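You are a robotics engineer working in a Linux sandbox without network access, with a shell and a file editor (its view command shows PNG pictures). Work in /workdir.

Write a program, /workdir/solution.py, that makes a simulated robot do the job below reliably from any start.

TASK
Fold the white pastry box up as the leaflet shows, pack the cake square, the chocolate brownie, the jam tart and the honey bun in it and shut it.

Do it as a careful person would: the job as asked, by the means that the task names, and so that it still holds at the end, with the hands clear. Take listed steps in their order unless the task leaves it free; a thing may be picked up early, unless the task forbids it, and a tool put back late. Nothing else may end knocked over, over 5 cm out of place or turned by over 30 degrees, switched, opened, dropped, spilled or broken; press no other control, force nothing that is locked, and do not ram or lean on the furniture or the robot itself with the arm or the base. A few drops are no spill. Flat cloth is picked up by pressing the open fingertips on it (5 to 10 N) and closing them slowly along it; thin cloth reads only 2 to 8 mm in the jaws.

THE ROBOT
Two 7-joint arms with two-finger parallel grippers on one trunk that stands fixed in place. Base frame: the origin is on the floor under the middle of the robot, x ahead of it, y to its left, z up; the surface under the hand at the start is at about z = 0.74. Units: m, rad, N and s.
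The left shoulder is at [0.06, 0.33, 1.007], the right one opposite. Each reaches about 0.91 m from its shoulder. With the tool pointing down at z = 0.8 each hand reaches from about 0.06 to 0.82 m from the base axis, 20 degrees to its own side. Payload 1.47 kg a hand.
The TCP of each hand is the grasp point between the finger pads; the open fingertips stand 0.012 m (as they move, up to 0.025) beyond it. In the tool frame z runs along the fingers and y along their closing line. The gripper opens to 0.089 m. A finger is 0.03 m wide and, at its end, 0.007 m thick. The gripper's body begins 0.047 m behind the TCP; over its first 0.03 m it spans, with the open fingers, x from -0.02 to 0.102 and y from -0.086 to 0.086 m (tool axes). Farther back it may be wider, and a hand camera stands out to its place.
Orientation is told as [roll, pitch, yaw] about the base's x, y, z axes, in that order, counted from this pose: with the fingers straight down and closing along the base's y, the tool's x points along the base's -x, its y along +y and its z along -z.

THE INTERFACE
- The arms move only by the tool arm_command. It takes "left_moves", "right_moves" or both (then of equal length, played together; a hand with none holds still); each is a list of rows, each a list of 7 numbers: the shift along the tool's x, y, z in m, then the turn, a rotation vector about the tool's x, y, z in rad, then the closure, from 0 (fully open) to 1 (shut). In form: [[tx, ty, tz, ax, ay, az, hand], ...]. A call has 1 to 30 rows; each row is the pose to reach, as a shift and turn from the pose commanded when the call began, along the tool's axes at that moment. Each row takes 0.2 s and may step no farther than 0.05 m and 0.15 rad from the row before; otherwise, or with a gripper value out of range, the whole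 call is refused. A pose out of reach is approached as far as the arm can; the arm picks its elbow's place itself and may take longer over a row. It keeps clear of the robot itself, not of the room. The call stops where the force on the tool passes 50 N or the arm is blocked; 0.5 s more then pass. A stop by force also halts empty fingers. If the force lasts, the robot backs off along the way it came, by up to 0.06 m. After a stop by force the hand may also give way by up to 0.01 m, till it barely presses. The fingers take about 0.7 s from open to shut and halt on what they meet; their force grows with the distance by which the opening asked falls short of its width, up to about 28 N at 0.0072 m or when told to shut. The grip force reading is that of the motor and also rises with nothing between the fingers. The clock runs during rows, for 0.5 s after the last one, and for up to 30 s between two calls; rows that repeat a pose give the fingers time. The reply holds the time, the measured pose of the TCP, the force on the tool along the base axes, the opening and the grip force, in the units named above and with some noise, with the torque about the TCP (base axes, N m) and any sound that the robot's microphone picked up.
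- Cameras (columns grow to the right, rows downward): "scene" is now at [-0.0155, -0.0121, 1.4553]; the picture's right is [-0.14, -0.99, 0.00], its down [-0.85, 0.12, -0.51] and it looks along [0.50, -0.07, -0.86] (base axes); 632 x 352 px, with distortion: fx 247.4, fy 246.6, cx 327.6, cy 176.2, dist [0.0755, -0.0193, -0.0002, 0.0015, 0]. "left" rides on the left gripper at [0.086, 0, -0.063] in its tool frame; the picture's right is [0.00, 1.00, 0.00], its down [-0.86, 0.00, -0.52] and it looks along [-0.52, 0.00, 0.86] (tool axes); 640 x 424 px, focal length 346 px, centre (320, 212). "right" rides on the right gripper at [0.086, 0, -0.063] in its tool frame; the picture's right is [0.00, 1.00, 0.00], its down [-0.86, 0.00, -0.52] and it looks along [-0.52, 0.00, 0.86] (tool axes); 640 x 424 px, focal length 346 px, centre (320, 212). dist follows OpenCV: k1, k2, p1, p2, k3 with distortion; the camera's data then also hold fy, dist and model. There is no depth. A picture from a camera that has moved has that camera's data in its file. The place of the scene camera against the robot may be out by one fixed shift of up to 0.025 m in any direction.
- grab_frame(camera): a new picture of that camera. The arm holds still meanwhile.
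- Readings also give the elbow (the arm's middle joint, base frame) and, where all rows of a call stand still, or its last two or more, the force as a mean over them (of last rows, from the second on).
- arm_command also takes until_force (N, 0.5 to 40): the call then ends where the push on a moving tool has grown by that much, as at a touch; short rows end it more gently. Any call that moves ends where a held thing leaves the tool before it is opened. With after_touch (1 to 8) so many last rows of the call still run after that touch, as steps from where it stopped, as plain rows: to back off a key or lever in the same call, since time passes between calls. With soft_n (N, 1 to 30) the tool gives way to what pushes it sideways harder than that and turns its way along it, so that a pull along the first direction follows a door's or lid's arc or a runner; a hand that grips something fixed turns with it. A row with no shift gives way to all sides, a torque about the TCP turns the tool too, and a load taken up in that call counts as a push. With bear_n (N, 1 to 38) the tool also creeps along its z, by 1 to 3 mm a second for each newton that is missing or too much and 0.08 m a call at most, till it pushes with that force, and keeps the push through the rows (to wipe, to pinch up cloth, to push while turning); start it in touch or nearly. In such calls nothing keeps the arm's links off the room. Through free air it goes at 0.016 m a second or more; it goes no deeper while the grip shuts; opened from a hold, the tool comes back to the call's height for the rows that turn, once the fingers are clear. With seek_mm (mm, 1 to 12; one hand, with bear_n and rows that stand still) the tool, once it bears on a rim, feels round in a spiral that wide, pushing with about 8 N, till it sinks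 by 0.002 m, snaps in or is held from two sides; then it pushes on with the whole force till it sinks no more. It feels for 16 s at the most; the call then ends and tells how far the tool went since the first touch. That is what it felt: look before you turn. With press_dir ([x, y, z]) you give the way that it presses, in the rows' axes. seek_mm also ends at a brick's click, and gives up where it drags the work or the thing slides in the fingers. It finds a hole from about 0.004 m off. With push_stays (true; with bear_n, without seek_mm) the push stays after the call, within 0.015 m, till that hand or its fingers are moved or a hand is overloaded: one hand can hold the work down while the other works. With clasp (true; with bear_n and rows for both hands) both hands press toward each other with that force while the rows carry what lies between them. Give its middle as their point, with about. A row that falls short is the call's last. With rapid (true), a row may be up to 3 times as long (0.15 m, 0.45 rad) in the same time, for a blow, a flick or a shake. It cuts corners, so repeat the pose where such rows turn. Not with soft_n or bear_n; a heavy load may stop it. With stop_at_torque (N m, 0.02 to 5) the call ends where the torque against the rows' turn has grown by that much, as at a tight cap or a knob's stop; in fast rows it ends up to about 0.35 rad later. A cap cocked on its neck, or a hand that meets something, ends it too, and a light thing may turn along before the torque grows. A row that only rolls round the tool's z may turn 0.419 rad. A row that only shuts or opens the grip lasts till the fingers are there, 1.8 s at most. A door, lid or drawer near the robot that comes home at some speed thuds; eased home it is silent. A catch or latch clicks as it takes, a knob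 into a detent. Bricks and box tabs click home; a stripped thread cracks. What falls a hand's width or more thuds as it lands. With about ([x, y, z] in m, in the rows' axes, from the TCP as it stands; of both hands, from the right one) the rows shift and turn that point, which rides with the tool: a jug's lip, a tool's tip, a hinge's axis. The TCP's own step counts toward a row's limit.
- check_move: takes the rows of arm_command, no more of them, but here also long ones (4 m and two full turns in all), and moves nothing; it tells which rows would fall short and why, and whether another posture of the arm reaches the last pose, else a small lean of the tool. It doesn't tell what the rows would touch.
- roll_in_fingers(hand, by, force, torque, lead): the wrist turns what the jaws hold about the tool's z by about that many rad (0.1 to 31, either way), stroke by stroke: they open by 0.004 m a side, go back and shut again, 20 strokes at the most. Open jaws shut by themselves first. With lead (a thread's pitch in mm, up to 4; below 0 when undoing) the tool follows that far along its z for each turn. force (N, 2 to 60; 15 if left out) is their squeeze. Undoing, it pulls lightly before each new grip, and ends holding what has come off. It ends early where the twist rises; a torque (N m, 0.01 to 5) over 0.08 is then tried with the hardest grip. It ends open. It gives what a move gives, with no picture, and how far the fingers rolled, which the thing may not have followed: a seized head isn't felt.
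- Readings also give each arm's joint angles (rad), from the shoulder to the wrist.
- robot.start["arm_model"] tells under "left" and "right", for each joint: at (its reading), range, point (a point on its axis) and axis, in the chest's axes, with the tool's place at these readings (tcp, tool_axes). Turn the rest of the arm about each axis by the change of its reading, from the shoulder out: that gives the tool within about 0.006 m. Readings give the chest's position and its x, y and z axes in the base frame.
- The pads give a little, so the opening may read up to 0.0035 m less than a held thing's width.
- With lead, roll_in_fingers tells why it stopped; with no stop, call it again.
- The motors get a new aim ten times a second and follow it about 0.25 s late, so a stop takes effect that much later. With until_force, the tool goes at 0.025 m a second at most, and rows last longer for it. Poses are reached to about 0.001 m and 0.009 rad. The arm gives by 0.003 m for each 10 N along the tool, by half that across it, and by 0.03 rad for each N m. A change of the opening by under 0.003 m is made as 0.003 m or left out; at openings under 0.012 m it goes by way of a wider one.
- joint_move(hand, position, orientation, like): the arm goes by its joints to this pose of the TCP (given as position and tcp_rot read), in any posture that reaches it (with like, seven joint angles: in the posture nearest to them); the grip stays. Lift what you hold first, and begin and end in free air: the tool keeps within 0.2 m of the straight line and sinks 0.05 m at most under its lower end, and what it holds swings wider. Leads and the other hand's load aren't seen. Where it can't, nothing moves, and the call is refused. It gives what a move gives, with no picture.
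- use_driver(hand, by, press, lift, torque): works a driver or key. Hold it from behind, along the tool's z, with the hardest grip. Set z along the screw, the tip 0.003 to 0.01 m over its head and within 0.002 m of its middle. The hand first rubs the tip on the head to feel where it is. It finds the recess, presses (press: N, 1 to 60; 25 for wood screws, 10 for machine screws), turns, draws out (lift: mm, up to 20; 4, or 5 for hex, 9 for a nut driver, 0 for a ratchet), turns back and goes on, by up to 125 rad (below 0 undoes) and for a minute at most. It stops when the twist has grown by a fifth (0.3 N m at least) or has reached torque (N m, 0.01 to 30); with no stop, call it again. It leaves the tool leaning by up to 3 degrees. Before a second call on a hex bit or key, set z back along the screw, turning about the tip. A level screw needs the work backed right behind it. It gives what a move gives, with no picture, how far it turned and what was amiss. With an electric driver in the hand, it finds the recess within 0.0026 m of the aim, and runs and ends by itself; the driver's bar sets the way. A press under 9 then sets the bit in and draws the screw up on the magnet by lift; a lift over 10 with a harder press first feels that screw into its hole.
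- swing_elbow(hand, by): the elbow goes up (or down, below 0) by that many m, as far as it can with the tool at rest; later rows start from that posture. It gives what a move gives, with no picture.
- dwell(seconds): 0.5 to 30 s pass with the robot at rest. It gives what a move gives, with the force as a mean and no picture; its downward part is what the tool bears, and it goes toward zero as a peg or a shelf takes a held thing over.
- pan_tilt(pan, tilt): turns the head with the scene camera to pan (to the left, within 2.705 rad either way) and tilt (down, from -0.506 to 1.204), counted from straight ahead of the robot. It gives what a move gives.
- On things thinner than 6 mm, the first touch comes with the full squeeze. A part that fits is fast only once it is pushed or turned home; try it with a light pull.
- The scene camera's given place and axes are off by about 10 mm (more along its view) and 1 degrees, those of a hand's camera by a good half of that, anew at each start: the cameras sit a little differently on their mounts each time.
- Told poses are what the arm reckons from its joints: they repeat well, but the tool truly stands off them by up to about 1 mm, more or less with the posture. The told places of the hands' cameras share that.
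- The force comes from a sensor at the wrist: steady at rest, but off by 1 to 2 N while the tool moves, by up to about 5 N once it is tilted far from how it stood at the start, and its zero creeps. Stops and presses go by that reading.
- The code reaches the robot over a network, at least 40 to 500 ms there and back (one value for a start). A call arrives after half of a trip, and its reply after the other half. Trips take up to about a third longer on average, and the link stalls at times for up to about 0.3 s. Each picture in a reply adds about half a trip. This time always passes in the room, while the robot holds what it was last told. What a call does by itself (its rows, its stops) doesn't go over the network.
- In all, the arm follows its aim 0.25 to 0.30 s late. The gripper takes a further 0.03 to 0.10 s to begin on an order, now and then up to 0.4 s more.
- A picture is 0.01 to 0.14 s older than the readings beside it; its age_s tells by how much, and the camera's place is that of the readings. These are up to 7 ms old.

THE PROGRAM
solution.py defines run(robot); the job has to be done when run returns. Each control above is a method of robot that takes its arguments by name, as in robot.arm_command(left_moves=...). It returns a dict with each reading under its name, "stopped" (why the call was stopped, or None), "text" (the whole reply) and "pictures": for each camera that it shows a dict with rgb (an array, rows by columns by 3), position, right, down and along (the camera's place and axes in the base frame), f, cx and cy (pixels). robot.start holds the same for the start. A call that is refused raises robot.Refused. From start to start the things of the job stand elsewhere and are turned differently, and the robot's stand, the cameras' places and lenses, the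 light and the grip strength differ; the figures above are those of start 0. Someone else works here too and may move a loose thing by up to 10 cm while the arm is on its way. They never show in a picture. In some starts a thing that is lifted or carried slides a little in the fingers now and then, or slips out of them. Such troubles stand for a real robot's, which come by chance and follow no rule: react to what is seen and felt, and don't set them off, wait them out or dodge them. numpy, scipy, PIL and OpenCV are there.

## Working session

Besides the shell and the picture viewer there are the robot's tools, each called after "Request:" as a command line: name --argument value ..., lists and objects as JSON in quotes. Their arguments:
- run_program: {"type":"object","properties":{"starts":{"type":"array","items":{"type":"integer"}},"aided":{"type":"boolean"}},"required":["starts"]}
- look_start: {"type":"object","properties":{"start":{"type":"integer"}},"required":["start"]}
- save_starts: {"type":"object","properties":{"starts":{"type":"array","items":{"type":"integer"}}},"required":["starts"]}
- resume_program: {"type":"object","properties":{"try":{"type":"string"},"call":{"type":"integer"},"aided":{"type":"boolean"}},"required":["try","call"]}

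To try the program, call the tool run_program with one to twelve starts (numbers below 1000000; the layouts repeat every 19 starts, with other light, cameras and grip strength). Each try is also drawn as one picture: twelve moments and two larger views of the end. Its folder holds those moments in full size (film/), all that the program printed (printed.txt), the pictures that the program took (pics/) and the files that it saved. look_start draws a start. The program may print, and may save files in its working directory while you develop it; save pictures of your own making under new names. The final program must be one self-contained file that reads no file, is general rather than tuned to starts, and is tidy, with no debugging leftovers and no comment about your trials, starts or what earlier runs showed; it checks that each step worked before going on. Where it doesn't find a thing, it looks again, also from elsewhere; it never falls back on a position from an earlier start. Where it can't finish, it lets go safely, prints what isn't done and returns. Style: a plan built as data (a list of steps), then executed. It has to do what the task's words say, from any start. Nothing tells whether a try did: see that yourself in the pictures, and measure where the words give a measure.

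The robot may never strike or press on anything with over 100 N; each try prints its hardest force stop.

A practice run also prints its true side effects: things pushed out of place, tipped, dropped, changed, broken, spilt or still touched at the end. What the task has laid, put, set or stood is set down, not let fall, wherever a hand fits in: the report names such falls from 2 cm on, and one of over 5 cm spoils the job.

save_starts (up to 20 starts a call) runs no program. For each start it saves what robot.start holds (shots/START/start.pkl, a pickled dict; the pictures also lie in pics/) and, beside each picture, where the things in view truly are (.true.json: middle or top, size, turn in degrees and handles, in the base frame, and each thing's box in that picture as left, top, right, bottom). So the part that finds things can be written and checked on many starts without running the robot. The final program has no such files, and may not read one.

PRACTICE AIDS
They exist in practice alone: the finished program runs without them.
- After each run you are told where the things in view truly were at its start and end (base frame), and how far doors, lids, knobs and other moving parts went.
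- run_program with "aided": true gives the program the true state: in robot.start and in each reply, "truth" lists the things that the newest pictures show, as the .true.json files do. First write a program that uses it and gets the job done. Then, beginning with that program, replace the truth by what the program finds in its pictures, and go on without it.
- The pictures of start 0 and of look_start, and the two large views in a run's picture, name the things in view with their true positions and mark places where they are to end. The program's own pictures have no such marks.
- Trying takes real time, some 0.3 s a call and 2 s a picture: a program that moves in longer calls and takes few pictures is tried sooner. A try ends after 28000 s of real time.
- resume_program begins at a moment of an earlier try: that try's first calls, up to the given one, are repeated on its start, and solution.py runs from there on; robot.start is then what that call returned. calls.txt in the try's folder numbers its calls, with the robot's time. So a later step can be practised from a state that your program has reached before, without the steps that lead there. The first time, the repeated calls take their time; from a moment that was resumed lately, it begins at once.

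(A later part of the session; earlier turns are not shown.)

```bash
cd /workdir; sed -n 360,720p src/c_job.py; cat src/d_plan.py
```

```text
              + [pinch(75, 72, 20, 20, 20), pinch(82, 80, 14, 14), pinch(82, 82, 12, 12)] + [pinch(82, 82)] * 3)
    check_pinch(job, "left", "the front wall")
    arms.move(left=[pinch(96, 96)] * 3)
    arms.ease_off("right", 80)
    nearer = job.tray_place(min(box.x, max(380, job.edge.x + 75)), max(box.y, -180))
    job.state.update(x=nearer.x, y=nearer.y, yaw=min(box.yaw, np.interp(nearer.y, (-215, -180), (-6, 0))))
    arms.move(left=pinch(92, 94), right=job.box.tip((60, -270, 150), axes(-UP, -Y)))
    arms.move(left=[pinch(70, 96), pinch(50, 100), pinch(42, 120)] + [pinch(36, 140)] * 3)
    arms.move(left=[pinch(48, 115), pinch(50, 100), pinch(50, 100, 30, 30)] + [pinch(50, 100, 40, 40)] * 2
              + [pinch(50, 100, 40, 40, 90)])


def brace_sides(job):
    """Stands the right fingertips on both back ears and draws them together, which holds the sides upright."""
    def ear_top(end, t):
        side = job.state[end + " side"] + t * (92 - job.state[end + " side"])
        up, inward = cos(side) * END[end] + sin(side) * UP, cos(side) * UP - sin(side) * END[end]
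        return 81.5 * END[end] - 82.3 * Y + CARD / 2 * UP + 40.5 * up + 51 * inward

    def on_ears(t, higher):
        far, near = ear_top("far", t), ear_top("near", t)
        return job.box.tip((far + near) / 2 + higher * UP, axes(np.cross(Y, far - near), -Y), min(88.5, far[0] - near[0]))

    job.arms.travel(right=on_ears(0, 50))
    job.arms.move(step=10, right=[on_ears(0, 10), on_ears(0, 1)] + [on_ears(t, -1) for t in (0, 0.2, 0.4, 0.6, 0.8, 1, 1)])
    job.arms.bear("right", 13)


def roll_inner_wall(job):
    """Stands the front wall up, rolls the inner wall over the ears and rocks its tabs home into their slots."""
    box, arms = job.box, job.arms

    def outer(wall, r, lean, gap=74):
        return box.tip(FRONT_HINGE + r * spoke(wall) + CARD / 2 * spoke(wall - 90), crosswise(lean), gap, pad=Y)

    def inner(angle, lean=0):
        top = min(88, angle - 90 if angle < 160 else 70 + 0.4 * (angle - 160))
        p = FRONT_HINGE + 49.2 * UP + 6.6 * spoke(90 + top) + 39 * spoke(angle) + CARD / 2 * spoke(angle - 90)
        return box.tip(p, crosswise(lean), (87 - p[1]) / cos(lean), pad=-Y)

    def rock(lean, y, z=17, ask=0, gap=16):
        return box.tip((0, y, z), crosswise(lean), gap, ask)

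    ready = outer(job.state["front wall"] - 13, 50, 40)
    arms.travel(left=ready.shifted(box.R @ (0, 15, 80)))
    arms.move(left=[ready.shifted(box.R @ (0, 15, 0)), ready])
    brace_sides(job)
    arms.move(step=20, left=[outer(55, 46, 42), outer(65, 45, 45), outer(78, 44, 52)] + [outer(93, 43, 60)] * 2)
    arms.move(step=20, left=[outer(93, 43, 60, 58), inner(141, 48), inner(170, 22), inner(195), inner(210)] + [inner(225)] * 2)
    clicks = arms.clicks
    arms.move(step=20, left=[inner(235), inner(243), rock(0, 75), rock(0, 75)])
    for _ in range(3):
        for path in ([rock(6, 76), rock(12, 77), rock(12, 77)],
                     [rock(0, 79), rock(-6, 79), rock(-6, 79)],
                     [rock(0, 80), rock(8, 80), rock(8, 80)],
                     [rock(0, 81), rock(-6, 81), rock(0, 81), rock(6, 81), rock(0, 81, 14), rock(0, 81, 14)],
                     [rock(0, 76, 15, 26)] * 3,
                     [rock(0, 83, 11, 20, 10)] + [rock(0, 83, 11, 0, 10)] * 3,
                     [rock(-8, 83, 11, 0, 10)] * 2,
                     [rock(lean, 83, 11, 0, 10) for lean in (0, 4, -8, -8)]):
            arms.move(step=20, left=path)
        if arms.clicks >= clicks + 2:
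            break
    arms.move(step=30, left=[rock(0, 83, 11, 26, 10)] * 3 + [rock(0, 83, 75, 26, 10)] + [rock(0, 82, 75, 0, 10)] * 3
              + [rock(0, 82, 60, 0, 10)])
    arms.bear("left", 25, rows=8, stays=False)
    arms.ease_off("left", 80)
    arms.ease_off("right")
    job.state.update({"wall top": 89.0, "inner wall": 90.0})


# ------------------------------------------------------------------------------------ the lid

FRONT_FOOT = np.array([0, 88.0, 0])
LID_HINGE = np.array([0, -86.5, 50.7])
TILT = 35


def wall_grip(box, z, gap=9, ask=0):
    return box.tip((0, 83.3, z), crosswise(), gap, ask)


def lid_x(job, y):
    """For the lid's work the box stands out from the arms' feet, but short of the leaflet."""
    foot = job.leaflet.at(np.outer([y - 260 - job.leaflet.y, y - job.leaflet.y], Y))
    return np.clip(foot[:, 0].min() - 140, 345, 420)


def crease_lid(job):
    """Holds the tray tipped forward, so that the lid stands up, and folds the wings and the flap between the jaws."""
    box, arms, rest = job.box, job.arms, job.state["back wall"] + 8
    place = job.tray_place(lid_x(job, box.y), max(box.y, -160))

    def held(tilt, higher=1):
        return place.swung(wall_grip(place, 17), FRONT_FOOT, X, -tilt).raised(higher)

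    def lid_axes(tilt, wall):
        along, inside = spoke(180 - tilt - wall), spoke(90 - tilt - wall)
        return FRONT_FOOT + turn(X, -tilt) @ (BACK_HINGE - FRONT_FOOT) + 49.2 * along, along, inside

    def fold_wing(end):
        def wing(angle, r=27, out=122, slant=20, gap=3, ask=0):
            hinge, along, inside = lid_axes(TILT, rest)
            way = cos(angle) * END[end] + sin(angle) * inside
            R = axes(-cos(slant) * along - sin(slant) * way, way)
            return place.tip(hinge + 76.7 * END[end] + r * way + out * along, R, gap, ask)

        first = max(0, job.state[end + " wing"])
        arms.travel(right=wing(first, 35, 228, 5, 80, 80))
        arms.move(right=[wing(first, 40, 180, 20, 80, 80)] + [wing(first, gap=gap, ask=gap) for gap in (80, 50, 20)]
                  + [wing(first)] * 3)
        check_pinch(job, "right", "the " + end + " wing")
        arms.move(right=[wing(angle) for angle in (15, 30, 45, 60, 75, 90, 105, 122, 122, 122) if angle > first])
        arms.move(right=[wing(angle) for angle in (95, 75, 64)] + [wing(64, gap=30, ask=30)] * 3
                  + [wing(64, 45, 180, 20, 30, 30), wing(64, 45, 228, 10, 30, 30)])

    def fold_flap():
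        def flap(tilt, wall, angle, r=14, gap=3, ask=0):
            hinge, along, inside = lid_axes(tilt, wall)
            way = cos(angle) * along + sin(angle) * inside
            return place.tip(hinge + 162.8 * along + r * way, axes(-way, -X), gap, ask)

        first, shares = np.clip(job.state["flap"], 0, 45), np.linspace(0, 1, 7)[1:]
        arms.travel(right=flap(TILT, rest, first, 65, 88, 88))
        arms.move(right=[flap(TILT, rest, first, 14, gap, gap) for gap in (88, 50, 20)] + [flap(TILT, rest, first)] * 3)
        check_pinch(job, "right", "the flap")
        arms.move(left=[held(TILT * (1 - t), 0.5) for t in shares],
                  right=[flap(TILT * (1 - t), rest + (15 - rest) * t, first + (70 - first) * t) for t in shares])
        arms.take_up("left")
        arms.move(right=[flap(0, 15, angle) for angle in (90, 110, 125, 125, 125)])
        arms.move(right=[flap(0, 20, 95), flap(0, 27, 70)]
                  + [flap(0, 27, 66, r, gap, gap) for r, gap in ((14, 30), (14, 40), (14, 40), (90, 40))])

    arms.travel(left=wall_grip(box, 90, 40, 40), right=box.tip((60, -200, 330), axes(-UP, -Y)))
    arms.move(left=[wall_grip(box, 17, 40, 40), wall_grip(box, 17, 20, 20)] + [wall_grip(box, 17)] * 3)
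    check_pinch(job, "left", "the front wall")
    job.state.update(x=place.x, y=place.y, yaw=place.yaw)
    arms.move(left=[held(tilt) for tilt in (0, 12, 24, TILT, TILT)])
    try:
        arms.bear("left", 12, rows=6)
        for end in END:
            if job.state[end + " wing"] < 45:
                fold_wing(end)
        if job.state["flap"] < 48:
            fold_flap()
    finally:
        arms.let_go("right")
        arms.move(left=[held(0, 0.5)] + [wall_grip(place, 17, 30, 30)] * 3 + [wall_grip(place, 110, 30, 30)])
        arms.take_up("left")


def square_wings(job):
    """Pins the lid on the table and presses each wing flat on it, after which the wing stands square."""
    box, arms, wall = job.box, job.arms, job.state["back wall"]

    def on_lid(angle, off=0):
        return box.tip(BACK_HINGE + 72 * spoke(180 - angle) + off * spoke(90 - angle) + CARD / 2 * UP, crosswise(25), low=True)

    def at_wing(end, angle, off=0, higher=0):
        out = 76.7 + 30 * cos(angle) + 8 * sin(angle) + off
        return box.tip(out * END[end] - 255 * Y + (CARD / 2 * (1 - cos(angle)) + 30 * sin(angle) + higher) * UP,
                       slanted("right", -8, END[end]), low=True)

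    pinning = [on_lid(wall + 8, 10)] + [on_lid(angle) for angle in np.linspace(wall + 3, 2, 4)]
    arms.travel(left=pinning[0].raised(60), right=box.tip((70, -280, 190), slanted("right")))
    arms.move(left=pinning)
    arms.bear("left", 20)
    for end in END:
        first = job.state[end + " wing"] - 3
        arms.travel(right=at_wing(end, first, 20).raised(70))
        arms.move(step=20, right=[at_wing(end, first, 20), at_wing(end, first)]
                  + [at_wing(end, angle) for angle in (80, 100, 120, 135, 150, 162, 172) if angle > first]
                  + [at_wing(end, 172, higher=-4)] * 4)
        arms.move(step=20, right=[at_wing(end, angle) for angle in (160, 140, 120, 100, 85)]
                  + [at_wing(end, 80, 15), at_wing(end, 80, 15).raised(70)])
    arms.move(right=box.tip((0, -280, 220), slanted("right")))
    arms.move(left=pinning[::-1] + [pinning[0].raised(70)])
    arms.take_up("left")


def slide_to_middle(job):
    """Draws the packed box to where both hands have room for the lid."""
    box, arms, place = job.box, job.arms, Frame(max(lid_x(job, 0), 370), 0, 0)
    arms.travel(left=wall_grip(box, 100, 24, 24))
    arms.move(left=[wall_grip(box, 33, 24, 24)] + [wall_grip(box, 33)] * 3)
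    check_pinch(job, "left", "the front wall")
    job.state.update(x=place.x, y=place.y, yaw=place.yaw)
    arms.move(step=30, left=[wall_grip(place, 33.5)] * 3)
    arms.move(left=[wall_grip(place, 33, 24, 24)] * 3 + [wall_grip(place, 100, 24, 24)])


def shut_lid(job):
    """The right hand lifts the lid and cradles its hinge between open fingers; the left tucks the flap in."""
    box, arms = job.box, job.arms

    def front(y, z, lean=55):
        return box.tip((0, y, z), crosswise(lean))

    def under_lid(angle, lean, off=0):
        p = BACK_HINGE + 212 * spoke(180 - angle) - 25 * spoke(90 + lean) - (18 + off) * spoke(lean)
        return box.tip(p, crosswise(-lean, -X))

    def on_lid(angle, r, lean, gap):
        return box.tip(BACK_HINGE + r * spoke(180 - angle) + 5 * spoke(270 - angle), crosswise(-lean, -X), gap, pad=Y)

    def cradle(off, z, lean):
        return box.tip((0, -88 - off, z), crosswise(-lean, -X), 85, pad=-Y)

    def lid_at(slope, lean):
        rise = (85 * cos(lean) - CARD / 2) * sin(slope) / cos(slope) + CARD / 2 / cos(slope)
        return cradle(0, LID_HINGE[2] + rise - 85 * sin(lean), lean)

    wall = job.state["back wall"]
    arms.travel(left=front(105, 130), right=under_lid(wall - 6, 25, 25).raised(110))
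    arms.move(left=[front(105, 38), front(92, 38), front(92, 38)])
    arms.move(step=25, right=[under_lid(wall - 6, 25, 25), under_lid(wall, 25), under_lid(40, 30), under_lid(55, 38), under_lid(70, 45),
                              on_lid(82, 185, 52, 20), on_lid(89, 165, 58, 50)] + [cradle(43, 42, 62)] * 2)
    arms.move(step=15, right=[cradle(20, 42, 62)] + [cradle(0, 42, 62)] * 2)
    arms.move(step=15, right=[cradle(0, 36, 55), cradle(0, 30, 48)] + [lid_at(28, 41)] * 2)
    arms.move(left=[front(120, 45), front(125, 84)])
    arms.move(right=[lid_at(19, 33)] * 3)
    arms.move(step=10, left=[front(100, 84), front(85, 83), front(75, 82), front(71, 82), front(71, 82)])
    arms.move(step=6, left=[front(73, 74), front(75, 64), front(75, 64)], right=[lid_at(15, 30)] + [lid_at(10, 27)] * 2)
    arms.move(step=20, left=[front(105, 68), front(115, 125)])
    arms.move(step=6, right=[lid_at(5, 24)] + [lid_at(1, 22)] * 2)
    arms.move(step=20, left=[front(62, z, 25) for z in (115, 70, 60, 55, 52, 52, 52)])
    arms.move(left=arms.aim["left"].raised(90), right=arms.aim["right"].shifted(box.R @ (0, -30, 100)))


# ------------------------------------------------------------------------------------ packing

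GRIP_HEIGHT = 8
WALLS = [block(172, 3) + s * 81.5 * X for s in (-1, 1)] + [block(10, 166) + 82.5 * Y, block(6, 166) - 84.5 * Y]


def in_tray(job, place):
    return np.abs(job.box.local(place.origin)).max() < 70


def finger_room(job, pastry, place, opening):
    """The least room that a pastry and the open fingers have at this place and heading."""
    own, tips, knuckles = (place.at(shape) for shape in (pastry.corners, block(opening + 22, 30), block(opening + 46, 30)))
    return min([apart(shape, other) for shape in (own, tips) for other in job.outlines(but=pastry)]
               + [apart(shape, job.box.at(wall)) for shape in (own, knuckles) for wall in WALLS])


def best_grip(job, pastry, opening):
    """The heading with room for the fingers; far out, the hand's broad side keeps off the leaflets."""
    place = job.places[pastry.name]
    least = np.degrees(np.arctan2(place.y - 330, place.x - 60)) + 8
    step, liked = 90 if pastry.period else 15, np.interp(place.x, (450, 550), (70, 20))
    grips = [Frame(place.x, place.y, yaw) for yaw in np.arange(least + (place.yaw - least) % step, 125, step)]
    return max(grips, key=lambda grip: min(finger_room(job, pastry, grip, opening), 6) - 0.03 * abs(grip.yaw - liked))


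def free_spot(job, pastry, spot, opening):
    """The planned spot (X, Y, heading) or, if something lies there, the free one next to it."""
    def place(x, y, yaw):
        return Frame(*job.box.at((x, y, 0))[:2], job.box.yaw + yaw)

    def merit(other):
        return min(finger_room(job, pastry, place(*other), opening), 2) - 0.02 * np.linalg.norm(np.subtract(other, spot))

    if merit(spot) > -1:
        return place(*spot)
    steps = range(-55, 56, 5)
    return place(*max(((x, y, yaw) for x in steps for y in steps for yaw in (-45, 0, 45, 90)), key=merit))


def over(place, z, gap):
    return ROOM.tip((place.x, place.y, z), upright(place.yaw), gap)


def hover(job, pastry, opening, z):
    """Looks at a pastry from above its grip and tells whether it lies where it was last seen."""
    known, span = job.places[pastry.name], np.arange(-130, 131, 2)
    job.arms.travel(left=over(best_grip(job, pastry, opening), z, opening),
                    right=job.box.tip((-20, -300, 260), slanted("right")))
    xs = known.x + span
    place = find_pastry(job.view("left"), job.state, pastry, xs[xs > job.edge.x], known.y + span)
    if place and np.linalg.norm(place.origin - known.origin) < 10:
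        job.places[pastry.name] = place
        return True
    job.arms.ease_off("left", 100 - z)
    if place:
        job.places[pastry.name] = place
    else:
        list_pastries(job, [pastry])
    return False


def held_offset(job, pastry):
    """Where the pastry sits in the left hand, against the point between the fingertips."""
    tip = job.arms.pose("left").tip
    place, share = fit_pastry(job.view("left"), job.state, pastry, Frame(*tip[:2], 0), tip[2] - GRIP_HEIGHT, 0.3)
    if share > 0.65:
        return (place.origin - tip) * (1, 1, 0)
    if job.arms.grip("left") > 0.7:
        return np.zeros(3)
    raise Failed("the " + pastry.name + " is not in the hand")


def look_into_tray(job):
    """Tells the names of the pastries that lie in the tray, and notes their places."""
    job.arms.travel(left=viewpoint(job.box, (0, 25, 0), slanted("left"), 330))
    view, span = job.view("left"), np.arange(-100, 101, 2)
    job.fit([view], ())
    found = {pastry.name: find_pastry(view, job.state, pastry, job.box.x + span, job.box.y + span, CARD) for pastry in PASTRIES}
    found = {name: place for name, place in found.items() if place and in_tray(job, place)}
    job.places.update(found)
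    return set(found)


def carry(job, pastry, grip, goal, gap):
    """Takes a pastry low over the table, rising only to pass the tray's wall, and sets it down."""
    arms, way = job.arms, []
    for t in np.linspace(0, 1, 9):
        place = Frame(*(grip.origin + t * (goal.origin - grip.origin))[:2], grip.yaw + t * (goal.yaw - grip.yaw))
        way.append(over(place, np.interp(apart(place.origin[None], job.box.at(block(176, 166))), (70, 120), (72, 40)), gap))
    arms.move(left=way[0], on_slip=lambda: held_offset(job, pastry))
    held_offset(job, pastry)
    arms.move(step=45, left=way[1:], on_slip=lambda: held_offset(job, pastry))
    off = held_offset(job, pastry)
    if np.linalg.norm(off) > 5:
        goal = Frame(*(goal.origin - off)[:2], goal.yaw)
    down = over(goal, GRIP_HEIGHT + CARD + 1.5, gap)
    arms.move(left=[over(goal, 60, gap), down, down])
    arms.move(left=[down.opened(gap + 10)] * 3 + [down.opened(gap + 10).raised(85)])
    job.places[pastry.name] = goal


def pack(job, pastry, spot):
    """Takes a pastry with a light grip and sets it down on its spot in the tray."""
    arms, opening = job.arms, pastry.grips[0] + 16
    for _ in range(5):
        if in_tray(job, job.places[pastry.name]):
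            if pastry.name in look_into_tray(job):
                return
            list_pastries(job, [pastry])
        elif hover(job, pastry, opening, 90) and hover(job, pastry, opening, 38):
            grip = best_grip(job, pastry, opening)
            arms.move(left=[over(grip, GRIP_HEIGHT, opening)] + [over(grip, GRIP_HEIGHT, opening - 6)] * 2)
            for gap in pastry.grips:
                arms.move(left=[over(grip, GRIP_HEIGHT, gap)] * 3)
                if arms.grip("left") > 0.7:
                    break
            carry(job, pastry, grip, free_spot(job, pastry, spot, gap + 10), gap)
    raise Failed("the " + pastry.name + " is not seen in the tray")


# ----------------------------------------------------------------------------------- the plan

# folds: for each fold that the step moves, the angle that it should rest at and the least that will do.
Step = namedtuple("Step", "name act args folds", defaults=((), None))

PLAN = [
    Step("find the blank and the table's edge", survey),
    Step("find the pastries", list_pastries),
    Step("slide the blank to the table's edge", drag_to_edge),
    Step("raise the near side", raise_near_side, (), {"near side": (74, 62), "far side": (27, 14)}),
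    Step("raise the far side", sweep_side, ("far", "right"), {"far side": (77, 62)}),
    Step("fold the near back ear in", fold_near_back_ear, (), {"near back ear": (92, 80)}),
    Step("fold the far back ear in", fold_far_back_ear, (), {"far back ear": (92, 80)}),
    Step("fold the far front ear in", fold_front_ear, ("far",), {"far front ear": (92, 80)}),
    Step("fold the near front ear in", fold_front_ear, ("near",), {"near front ear": (92, 80)}),
    Step("crease the front wall", crease_front_wall, (), {"front wall": (18, 10)}),
    Step("raise the front wall", raise_front_wall, (), {"front wall": (46, 33), "wall top": (48, 25)}),
    Step("roll the inner wall over the ears", roll_inner_wall, (),
         {"front wall": (89, 83), "far side": (90, 83), "near side": (90, 83)}),
    Step("raise the back wall", crease_back_wall, (), {"back wall": (30, 20)}),
    Step("fold the lid's wings and flap", crease_lid, (), {"far wing": (63, 45), "near wing": (63, 45), "flap": (64, 48)}),
    Step("square the wings", square_wings, (), {"back wall": (24, 12), "far wing": (92, 80), "near wing": (92, 80)}),
    Step("pack the chocolate brownie", pack, (BROWNIE, (-44, -24, 0))),
    Step("pack the honey bun", pack, (BUN, (-20, 42, 90))),
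    Step("pack the jam tart", pack, (TART, (42, 20, 0))),
    Step("pack the cake square", pack, (CAKE, (25, -44, 90))),
    Step("slide the box to the middle", slide_to_middle, (), {}),
    Step("shut the lid", shut_lid, (), {"back wall": (89, 80), "lid": (91, 84)}),
]
TRIES = 3


def check_folds(job, folds):
    job.state.update({name: usual for name, (usual, _) in folds.items()})
    job.measure(folds)
    return [name for name, (_, least) in folds.items() if job.state[name] < least]


def carry_out(job, step):
    """Does a step and checks it; after a miss it lets go, looks and tries again."""
    for _ in range(TRIES):
        trouble = None
        try:
            step.act(job, *step.args)
        except (Failed, job.robot.Refused) as error:
            trouble = error
            for hand in HANDS:
                job.arms.let_go(hand)
        if step.folds is not None:
            short = check_folds(job, step.folds)
            trouble = short and (trouble or "not folded far enough: " + ", ".join(short))
        if not trouble:
            return
    raise Failed(trouble)


def run(robot):
    job = Job(robot)
    for i, step in enumerate(PLAN):
        try:
            carry_out(job, step)
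        except (Failed, robot.Refused) as trouble:
            print(f"Could not {step.name}: {trouble}. Not done: " + "; ".join(rest.name for rest in PLAN[i:]))
            return
```

```bash
cd /workdir; cat src/b_vision.py src/b2_things.py
```

```text
# ----------------------------------------------------------------------- the blank's panels

CARD = 3.0
Panel = namedtuple("Panel", "name parent pivot axis outline")


def blank_panels():
    """The flat blank. Each panel turns about `axis` through `pivot`; above 0 it folds inward."""
    def both(half):
        return half + [(-x, y) for x, y in half[::-1]]

    def band(name, parent, half):
        y = half[0][1]
        return Panel(name, parent, (0, y), np.sign(y) * X, both(half))

    panels = [Panel("base", None, (0, 0), X, both([(81.5, -86.5), (81.5, 86.6)])),
              band("front wall", "base", [(83, 86.6), (83, 135.8)]),
              band("wall top", "front wall", [(79.3, 135.8), (79.3, 142.4)]),
              band("inner wall", "wall top", [(79.3, 142.4), (76.3, 188.5)]),
              band("back wall", "base", [(82, -86.5), (82, -135.7)]),
              band("lid", "back wall", [(76.7, -135.7), (76.7, -298.5)]),
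              band("flap", "lid", [(73.5, -298.5), (61.5, -340.5)])]
    for end, s in (("far", 1), ("near", -1)):
        def mirrored(points):
            return [(s * x, y) for x, y in points]

        side = end + " side"
        panels += [
            Panel(side, "base", (s * 81.5, 0), -s * Y, mirrored([(81.5, -83.2), (131, -83.2), (131, 83.2), (81.5, 83.2)])),
            Panel(end + " front ear", side, (0, 83.2), X,
                  mirrored([(84.5, 83.2), (129.5, 83.2), (129.5, 123), (119.5, 141.7), (84.5, 141.7)])),
            Panel(end + " back ear", side, (0, -83.2), -X,
                  mirrored([(84.5, -83.2), (129.5, -83.2), (129.5, -123), (119.5, -141.7), (84.5, -141.7)])),
            Panel(end + " wing", "lid", (s * 76.7, 0), -s * Y,
                  mirrored([(76.7, -142), (87, -146), (99, -156), (111, -173), (118, -188), (118, -278), (76.7, -293.5)]))]
    return panels


PANELS = blank_panels()
NUMBER = {panel.name: i for i, panel in enumerate(PANELS)}


def panel_sides(panel):
    """Yields the two ends and the outward normal of each side of a panel."""
    corners = np.array([(*corner, CARD / 2) for corner in panel.outline])
    for a, b in zip(corners, np.roll(corners, -1, axis=0)):
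        normal = unit(np.cross(b - a, UP))
        yield a, b, normal * np.sign(normal @ (a - corners.mean(axis=0)))


def rim_samples(spacing=5.0):
    """Points along all panels' rims: their panel, place, outward normal, and whether the rim is cut."""
    samples = []
    for i, panel in enumerate(PANELS):
        hinges = [other for other in PANELS[1:] if panel.name in (other.name, other.parent)]
        for a, b, normal in panel_sides(panel):
            cut = not any(abs(h.axis @ normal) < 0.01 and abs((a[:2] - h.pivot) @ normal[:2]) < 0.5 for h in hinges)
            count = int(np.linalg.norm(b - a) / spacing)
            samples += [(i, a + (b - a) * (k + 0.5) / count, normal, cut) for k in range(count)]
    return [np.array(column) for column in zip(*samples)]


RIM_PANEL, RIM_POINT, RIM_OUT, RIM_CUT = rim_samples()
PANEL_BOUNDS = [np.array([(*normal, normal @ a) for a, _, normal in panel_sides(panel)]) for panel in PANELS]


def place_panels(state):
    """The rotations and shifts that take the flat panels to their places in the room."""
    R, t = np.empty((len(PANELS), 3, 3)), np.empty((len(PANELS), 3))
    R[0], t[0] = turn(UP, state["yaw"]), (state["x"], state["y"], 0)
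    for i, panel in enumerate(PANELS[1:], 1):
        k, fold, pivot = NUMBER[panel.parent], turn(panel.axis, state[panel.name]), np.array([*panel.pivot, CARD / 2])
        R[i], t[i] = R[k] @ fold, t[k] + R[k] @ (pivot - fold @ pivot)
    return R, t


# ---------------------------------------------------------------------------------- pictures

MOUNT = ("tip", "pan", "roll", "right", "down", "along")


def hand_parts(pose):
    """Convex point sets that cover a hand: its two fingers, its body and its wrist."""
    half, tip = pose.gap / 2, tip_reach(pose.gap)
    finger = [(half, tip), (half + 7, tip), (half + 26, tip - 43), (0.8 * half + 52, -60), (10, -60), (half, tip - 45)]
    parts = [[(x, s * y, z) for x in (-17, 17) for y, z in finger] for s in (-1, 1)]
    parts.append([(x, y, z) for x in (-40, 110) for y in (-55, 55) for z in (-50, -150)])
    parts.append([(x, y, z) for x in (-55, 55) for y in (-55, 55) for z in (-150, -300)])
    return [pose.p + np.array(part) @ pose.R.T for part in parts]


class View:
    """A picture and its camera. `state` holds the corrections of the hand cameras' mounts."""

    def __init__(self, name, picture, hands):
        self.name, self.rgb, self.hands = name, picture["rgb"], hands
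        self.told_place = 1000 * np.array(picture["position"]) - TABLE
        self.told_axes = np.array([picture["right"], picture["down"], picture["along"]], float)
        self.focal = np.array([picture["f"], picture.get("fy", picture["f"])])
        self.centre = np.array([picture["cx"], picture["cy"]]) - 0.5
        self.dist = np.array(picture.get("dist", np.zeros(5)), float)
        self.size = np.array(self.rgb.shape[1::-1])
        self.pale = np.log(self.rgb[:, :, 2].astype(np.float32) + 20)
        red, green, blue = np.moveaxis(np.log(self.rgb.astype(np.float32) + 10), 2, 0)
        self.tones = np.dstack([(red + green + blue) / 3, red - green, green - blue])
        self.slopes, self.free = {}, None

    def camera(self, state):
        fix = np.array([state.get((self.name, part), 0.0) for part in MOUNT])
        return self.told_place + fix[3:] @ self.told_axes, turn(fix[:3], 1) @ self.told_axes

    def project(self, points, state):
        place, R = self.camera(state)
        c = (points - place) @ R.T
        p = c[..., :2] / np.maximum(c[..., 2:], 1)
        if self.dist.any():
            r2 = np.minimum((p * p).sum(axis=-1, keepdims=True), 2.5)
            p = p * (1 + r2 * (self.dist[0] + r2 * self.dist[1]))
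        return p * self.focal + self.centre

    def rays(self, pixels, state):
        p = (pixels - self.centre) / self.focal
        if self.dist.any():
            p = cv2.undistortPoints(p.reshape(-1, 1, 2), np.eye(3), self.dist).reshape(p.shape)
        return unit(np.concatenate([p, np.ones_like(p[..., :1])], axis=-1) @ self.camera(state)[1])

    def on_level(self, pixels, z, state):
        place, rays = self.camera(state)[0], self.rays(np.asarray(pixels, float), state)
        return place + rays * ((z - place[2]) / rays[..., 2:])

    def shows(self, points, state):
        """Which points lie in the picture and are not hidden by a hand."""
        if self.free is None:
            place, R = self.camera(state)
            hidden = np.pad(np.zeros(self.size[::-1] - 2, np.uint8), 1, constant_values=1)
            for part in (part for pose in self.hands for part in hand_parts(pose)):
                if ((part - place) @ R[2]).min() > 20:
                    cv2.fillConvexPoly(hidden, cv2.convexHull(self.project(part, state).astype(np.int32)), 1)
            self.free = cv2.dilate(hidden, np.ones((9, 9))) == 0
        pixels = np.clip(self.project(points, state), 0, self.size - 1).astype(int)
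        return self.free[pixels[..., 1], pixels[..., 0]]

    def fall(self, pixels, normals, blur):
        """How steeply the picture darkens along the normals, scaled to the height of the step."""
        if blur not in self.slopes:
            smooth = cv2.GaussianBlur(self.pale, (0, 0), blur)
            self.slopes[blur] = np.dstack(np.gradient(smooth)[::-1]) * -2.5 * np.hypot(blur, 1.0)
        grid = pixels.reshape(-1, pixels.shape[-2], 2).astype(np.float32)
        slope = np.concatenate([cv2.remap(self.slopes[blur], grid[i:i + 30000], None, cv2.INTER_LINEAR)
                                for i in range(0, len(grid), 30000)])
        return (slope.reshape(pixels.shape) * normals).sum(axis=-1)


# ------------------------------------------------------------------- fitting the box's model

Rims = namedtuple("Rims", "index flat pixel normal")


def panels_hit(view, pixels, state, R, t):
    """The panel that each pixel shows, or -1."""
    place, rays = view.camera(state)[0], view.rays(pixels, state)
    nearest, hit = np.full(len(pixels), np.inf), np.full(len(pixels), -1)
    for i, bounds in enumerate(PANEL_BOUNDS):
        eye, way = (place - t[i]) @ R[i], rays @ R[i]
        depth = ((CARD if eye[2] > CARD / 2 else 0) - eye[2]) / (way[:, 2] + 1e-12)
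        inside = ((eye + depth[:, None] * way) @ bounds[:, :3].T <= bounds[:, 3]).all(axis=1)
        first = inside & (depth > 0) & (depth < nearest)
        nearest[first], hit[first] = depth[first], i
    return hit


def in_room(index, flat, R, t):
    return np.einsum("nij,nj->ni", R[RIM_PANEL[index]], flat) + t[RIM_PANEL[index]]


def visible_rims(view, state, index=None):
    """The rim points at which the picture should step from a white face to something darker."""
    index = np.arange(len(RIM_PANEL)) if index is None else index
    R, t = place_panels(state)
    flat, out, panel = RIM_POINT[index], RIM_OUT[index], RIM_PANEL[index]
    facing = np.sign(((view.camera(state)[0] - in_room(index, flat, R, t)) * R[panel, :, 2]).sum(axis=1))
    half = facing[:, None] * CARD / 2 * UP
    front, along, beyond, back = (view.project(in_room(index, flat + shift, R, t), state)
                                  for shift in (half, half + np.cross(UP, out), half + out, -half))
    normal = unit((along - front)[:, ::-1] * (1, -1) + 1e-9)
    normal *= np.sign(((beyond - front) * normal).sum(axis=1))[:, None]
    band = ((back - front) * normal).sum(axis=1) * RIM_CUT[index]
    inside, near, far = panels_hit(view, np.concatenate([front + k * normal for k in (-1.5, 2.5, 5)]),
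                                   state, R, t).reshape(3, -1)
    clear = view.shows(in_room(index, flat + half, R, t), state)
    keep = clear & (inside == panel) & ((band > 1.2) | (near < 0) & (far < 0))
    return Rims(index[keep], (flat + half)[keep], front[keep], normal[keep])


def evidence(view, pixels, normals, blur):
    """Above 0 where an edge of the card lies at a pixel, below 0 where none does."""
    return np.clip(view.fall(pixels, normals, blur) / 0.45, -0.3, 1) - 0.35


def search_place(view, state, spread, yaw_spread, pitch):
    """The state with the best place on a grid round the given one."""
    rims = visible_rims(view, state)
    keep = np.linspace(0, len(rims.index) - 1, min(len(rims.index), 160)).astype(int)
    centre = np.array([state["x"], state["y"], 0])
    points = in_room(rims.index[keep], rims.flat[keep], *place_panels(state)) - centre
    shifts = np.array([(x, y, 0) for x in np.arange(-spread[0], spread[0] + 1, pitch)
                       for y in np.arange(-spread[1], spread[1] + 1, pitch)])
    ways = np.cross(view.rays(rims.pixel[keep], state), view.rays(rims.pixel[keep] + rims.normal[keep, ::-1] * (1, -1), state))
    blur = round(max(1.0, 0.6 * pitch * view.focal[0] / np.linalg.norm(view.camera(state)[0] - centre)), 1)
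    best = (-np.inf, state)
    for yaw in np.arange(-yaw_spread, yaw_spread + 0.1, pitch / 3):
        R = turn(UP, yaw)
        placed = points @ R.T + centre
        normals = unit(view.project(placed + unit(ways) @ R.T, state) - view.project(placed, state))
        normals *= np.sign((normals * rims.normal[keep]).sum(axis=1))[:, None]
        scores = evidence(view, view.project(placed + shifts[:, None], state), normals, blur).sum(axis=1)
        x, y, _ = centre + shifts[scores.argmax()]
        best = max(best, (scores.max(), {**state, "x": x, "y": y, "yaw": state["yaw"] + yaw}), key=lambda b: b[0])
    return best[1]


def search_fold(views, state, name, angles):
    """The state with the one of these angles at which a fold fits best; in doubt it stays as it is."""
    moved = {name}
    for panel in PANELS:
        if panel.parent in moved:
            moved.add(panel.name)
    index = np.flatnonzero(np.isin(RIM_PANEL, [NUMBER[m] for m in moved]))

    def score(angle):
        rims = [visible_rims(view, {**state, name: angle}, index) for view in views]
        seen = sum(evidence(v, r.pixel, r.normal, 2.0).sum() for v, r in zip(views, rims) if len(r.index))
        return seen - min(abs(angle - state[name]), 20) / 5

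    return {**state, name: max(angles, key=score)}


def find_edges(view, rims, reach):
    """For each rim point the distance, along its normal, to the likeliest edge; nan where there is none."""
    if not len(rims.index):
        return np.zeros(0)
    offsets = np.arange(-reach - 1, reach + 1.1, 0.5)
    fall = view.fall(rims.pixel[:, None] + offsets[:, None] * rims.normal[:, None], rims.normal[:, None], 0.7)
    before, mid, after = fall[:, :-2], fall[:, 1:-1], fall[:, 2:]
    merit = np.where((mid >= before) & (mid > after) & (mid > 0.14),
                     np.minimum(mid, 0.6) * np.exp(-0.5 * (offsets[1:-1] / reach) ** 2), 0)
    at = np.arange(len(merit)), merit.argmax(axis=1)
    fine = 0.25 * (after[at] - before[at]) / np.maximum(2 * mid[at] - before[at] - after[at], 1e-6)
    return np.where(merit[at] > 0, offsets[1:-1][at[1]] + fine, np.nan)


def refine(views, state, leeway, reaches=(10, 7, 5, 3, 3)):
    """Fits the values named in `leeway` to the pictures' edges; leeway tells how far each may be off."""
    names, scale = list(leeway), np.array(list(leeway.values()), float)
    first = np.array([state.get(name, 0.0) for name in names])
    change = np.zeros(len(names))

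    def changed(by):
        return {**state, **dict(zip(names, first + by * scale))}

    for reach in reaches:
        matches = []
        for view in views:
            rims = visible_rims(view, changed(change))
            offset = find_edges(view, rims, reach)
            matches.append((view, Rims(*(column[np.isfinite(offset)] for column in rims)), offset[np.isfinite(offset)]))

        def misses(by):
            now = changed(by)
            R, t = place_panels(now)
            return np.concatenate([((view.project(in_room(r.index, r.flat, R, t), now) - r.pixel) * r.normal).sum(axis=1) - offset
                                   for view, r, offset in matches])

        miss = misses(change)
        slope = np.column_stack([(misses(change + 0.01 * e) - miss) / 0.01 for e in np.eye(len(names))])
        step = np.zeros(len(names))
        for softness in np.geomspace(reach, max(0.6, reach / 5), 5):
            weight = 0.3 / (1 + ((miss + slope @ step) / softness) ** 2) ** 2
            step = -np.linalg.solve(slope.T @ (weight[:, None] * slope) + np.eye(len(names)),
                                    slope.T @ (weight * miss) + change)
        change = change + step
    return changed(change)


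def support(views, state, names=None):
    """How many rim points of these panels the pictures confirm, and how many they should show."""
    index = None if names is None else np.flatnonzero(np.isin(RIM_PANEL, [NUMBER[name] for name in names]))
    offsets = np.concatenate([find_edges(view, visible_rims(view, state, index), 3) for view in views])
    return int((np.abs(offsets) < 1.5).sum()), len(offsets)


# ------------------------------------------------------------- table, leaflet and pastries

def level_grid(xs, ys, z):
    return np.stack([*np.meshgrid(xs, ys, indexing="ij"), np.full((len(xs), len(ys)), float(z))], axis=-1)


def colours_at(view, grid, state):
    """Log brightness, red over green and green over blue at a grid of points; nan where unseen."""
    colours = cv2.remap(view.tones, view.project(grid, state).astype(np.float32), None, cv2.INTER_LINEAR)
    colours[~view.shows(grid, state)] = np.nan
    return colours


def find_wood_edge(views, state, xs, ys, wood_beyond):
    """The straight edge across x at which the table's wood begins or ends, and the share of it that is seen."""
    best = (0, None)
    for yaw in np.arange(-12, 12.1, 0.5):
        frame = Frame(0, ys.mean(), yaw)
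        grid = frame.at(level_grid(xs, ys - ys.mean(), 0))
        warmth = np.array([colours_at(view, grid, state)[..., 1:].sum(axis=-1) for view in views])
        step = np.nan_to_num(warmth[:, 4:] - warmth[:, :-4]) * (1 if wood_beyond else -1)
        score = np.tanh(step / 0.2).mean(axis=(0, 2))
        top = np.flatnonzero((score > 0.8 * score.max()) & (np.abs(np.arange(len(score)) - score.argmax()) < 5))
        if score.max() > best[0]:
            best = (score.max(), Frame(*frame.at((np.average(xs[2:-2][top], weights=score[top]), 0, 0))[:2], yaw))
    return best[1], best[0]


def turned_shape(profile):
    return np.array([(r * cos(a), r * sin(a), z) for r, z in profile for a in range(0, 360, 10)])


# grips: the openings that hold it without a dent, one for each of its widths;
# period: the turn that leaves its shape as it was, 0 if it is round;
# tones: the least and the greatest brightness, red over green and green over blue, against the table's wood;
# sharpness: the share of its outline that stands out against the wood.
Pastry = namedtuple("Pastry", "name grips period tones corners sharpness")
BROWNIE = Pastry("chocolate brownie", (44, 38), 180, [(-0.8, -0.2, -0.35), (-0.08, 0.0, -0.04)], block(46.5, 40.5, 21.5), 0.52)
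BUN = Pastry("honey bun", (47,), 0, [(0.0, 0.09, 0.15), (0.6, 0.35, 0.8)], turned_shape([(23, 2), (25.5, 8), (22, 16), (14, 22)]), 0.85)
TART = Pastry("jam tart", (45.5,), 0, [(-0.7, 0.3, -0.8), (0.5, 1.4, -0.1)], turned_shape([(21, 0), (24.6, 21)]), 0.85)
CAKE = Pastry("cake square", (41.5,), 90, [(0.15, -0.15, 0.08), (0.9, 0.04, 0.5)], block(44.5, 44.5, 24), 0.85)
PASTRIES = (BROWNIE, BUN, TART, CAKE)


def wood_tone(view, state):
    tones = colours_at(view, level_grid(np.arange(200, 700, 5), np.arange(-500, 450, 5), 0), state)
    tones = tones[np.isfinite(tones[..., 0])]
    return np.median(tones[np.abs(tones[:, 1] - np.percentile(tones[:, 1], 85) + 0.04) < 0.08], axis=0)


def find_pastry(view, state, pastry, xs, ys, z=0):
    """The place of a pastry that stands at height z within this grid, or None."""
    tones = colours_at(view, level_grid(xs, ys, z + 19), state) - wood_tone(view, state)
    smooth = uniform_filter(np.nan_to_num(tones), (3, 3, 1))
    amiss = (smooth - np.clip(smooth, *pastry.tones)) / (0.08, 0.03, 0.04)
    alike = np.exp(-0.5 * (amiss ** 2).sum(axis=-1))
    pitch = xs[1] - xs[0]
    sharp = np.nan_to_num(np.tanh((np.linalg.norm(np.gradient(tones, pitch, axis=(0, 1)), axis=(0, 3)) / 0.06) ** 2))
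    radius = np.hypot(*np.meshgrid(*[np.arange(-44, 45, pitch)] * 2))

    def mean(image, inner, outer):
        ring = (radius >= inner) & (radius < outer)
        return cv2.filter2D(image, -1, ring / ring.sum(), borderType=cv2.BORDER_CONSTANT)

    core = mean(alike, 0, 17)
    match = core * (1 - 0.8 * mean(alike, 33, 44)) * mean(sharp, 0, 30)
    match = cv2.GaussianBlur(match, (0, 0), 3 / pitch)
    peaks = np.argwhere((match == cv2.dilate(match, np.ones((9, 9)))) & (core > 0.4) & (match > 0.02))
    for i, j in sorted(peaks, key=lambda peak: -match[tuple(peak)])[:4]:
        place, share = fit_pastry(view, state, pastry, Frame(xs[i], ys[j], 0), z)
        if share > pastry.sharpness:
            return place
    return None


def fit_pastry(view, state, pastry, place, z=0, in_sight=0.95):
    """Lays the pastry's outline on the picture's edges; gives its place and the share of outline found."""
    slopes = np.stack(np.gradient(cv2.GaussianBlur(view.tones, (0, 0), 1.0) * np.float32((1, 3, 3)), axis=(0, 1))[::-1], axis=-1)

    def best_near(frame, spread, pitch):
        corners = frame.at(pastry.corners) + z * UP
        pixels = view.project(corners, state)
        hull = cv2.convexHull(pixels.astype(np.float32), returnPoints=False).ravel()
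        sides = [(a, b, int(np.linalg.norm(pixels[a] - pixels[b]) / 4) + 1) for a, b in zip(hull, np.roll(hull, -1))]
        points = np.array([corners[a] + (corners[b] - corners[a]) * (k + 0.5) / n for a, b, n in sides for k in range(n)])
        normals = np.array([unit((pixels[b] - pixels[a])[::-1] * (1, -1)) for a, b, n in sides for _ in range(n)])
        seen = view.shows(points, state)
        steps = np.arange(-spread, spread + 0.01, pitch)
        shifts = level_grid(steps, steps, 0).reshape(-1, 3)
        at = view.project(points + shifts[:, None], state).astype(np.float32)
        slope = sum(cv2.remap(slopes[..., k], at, None, cv2.INTER_LINEAR) * normals[:, k:k + 1] for k in (0, 1))
        slope = uniform_filter1d(slope, max(3, len(points) // 12), axis=1, mode="wrap")
        score = (np.tanh(np.linalg.norm(slope, axis=-1) / 0.08) * seen).sum(axis=1) / max(seen.sum(), in_sight * len(seen))
        return score.max(), Frame(*(frame.origin + shifts[score.argmax()])[:2], frame.yaw)

    def best(frames, spread, pitch):
        return max((best_near(frame, spread, pitch) for frame in frames), key=lambda found: found[0])

    _, place = best([Frame(place.x, place.y, yaw) for yaw in range(0, max(pastry.period, 1), 4)], 12, 1.2)
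    share, place = best([Frame(place.x, place.y, place.yaw + by) for by in (range(-3, 4) if pastry.period else [0])], 1.5, 0.3)
    return place, share
```

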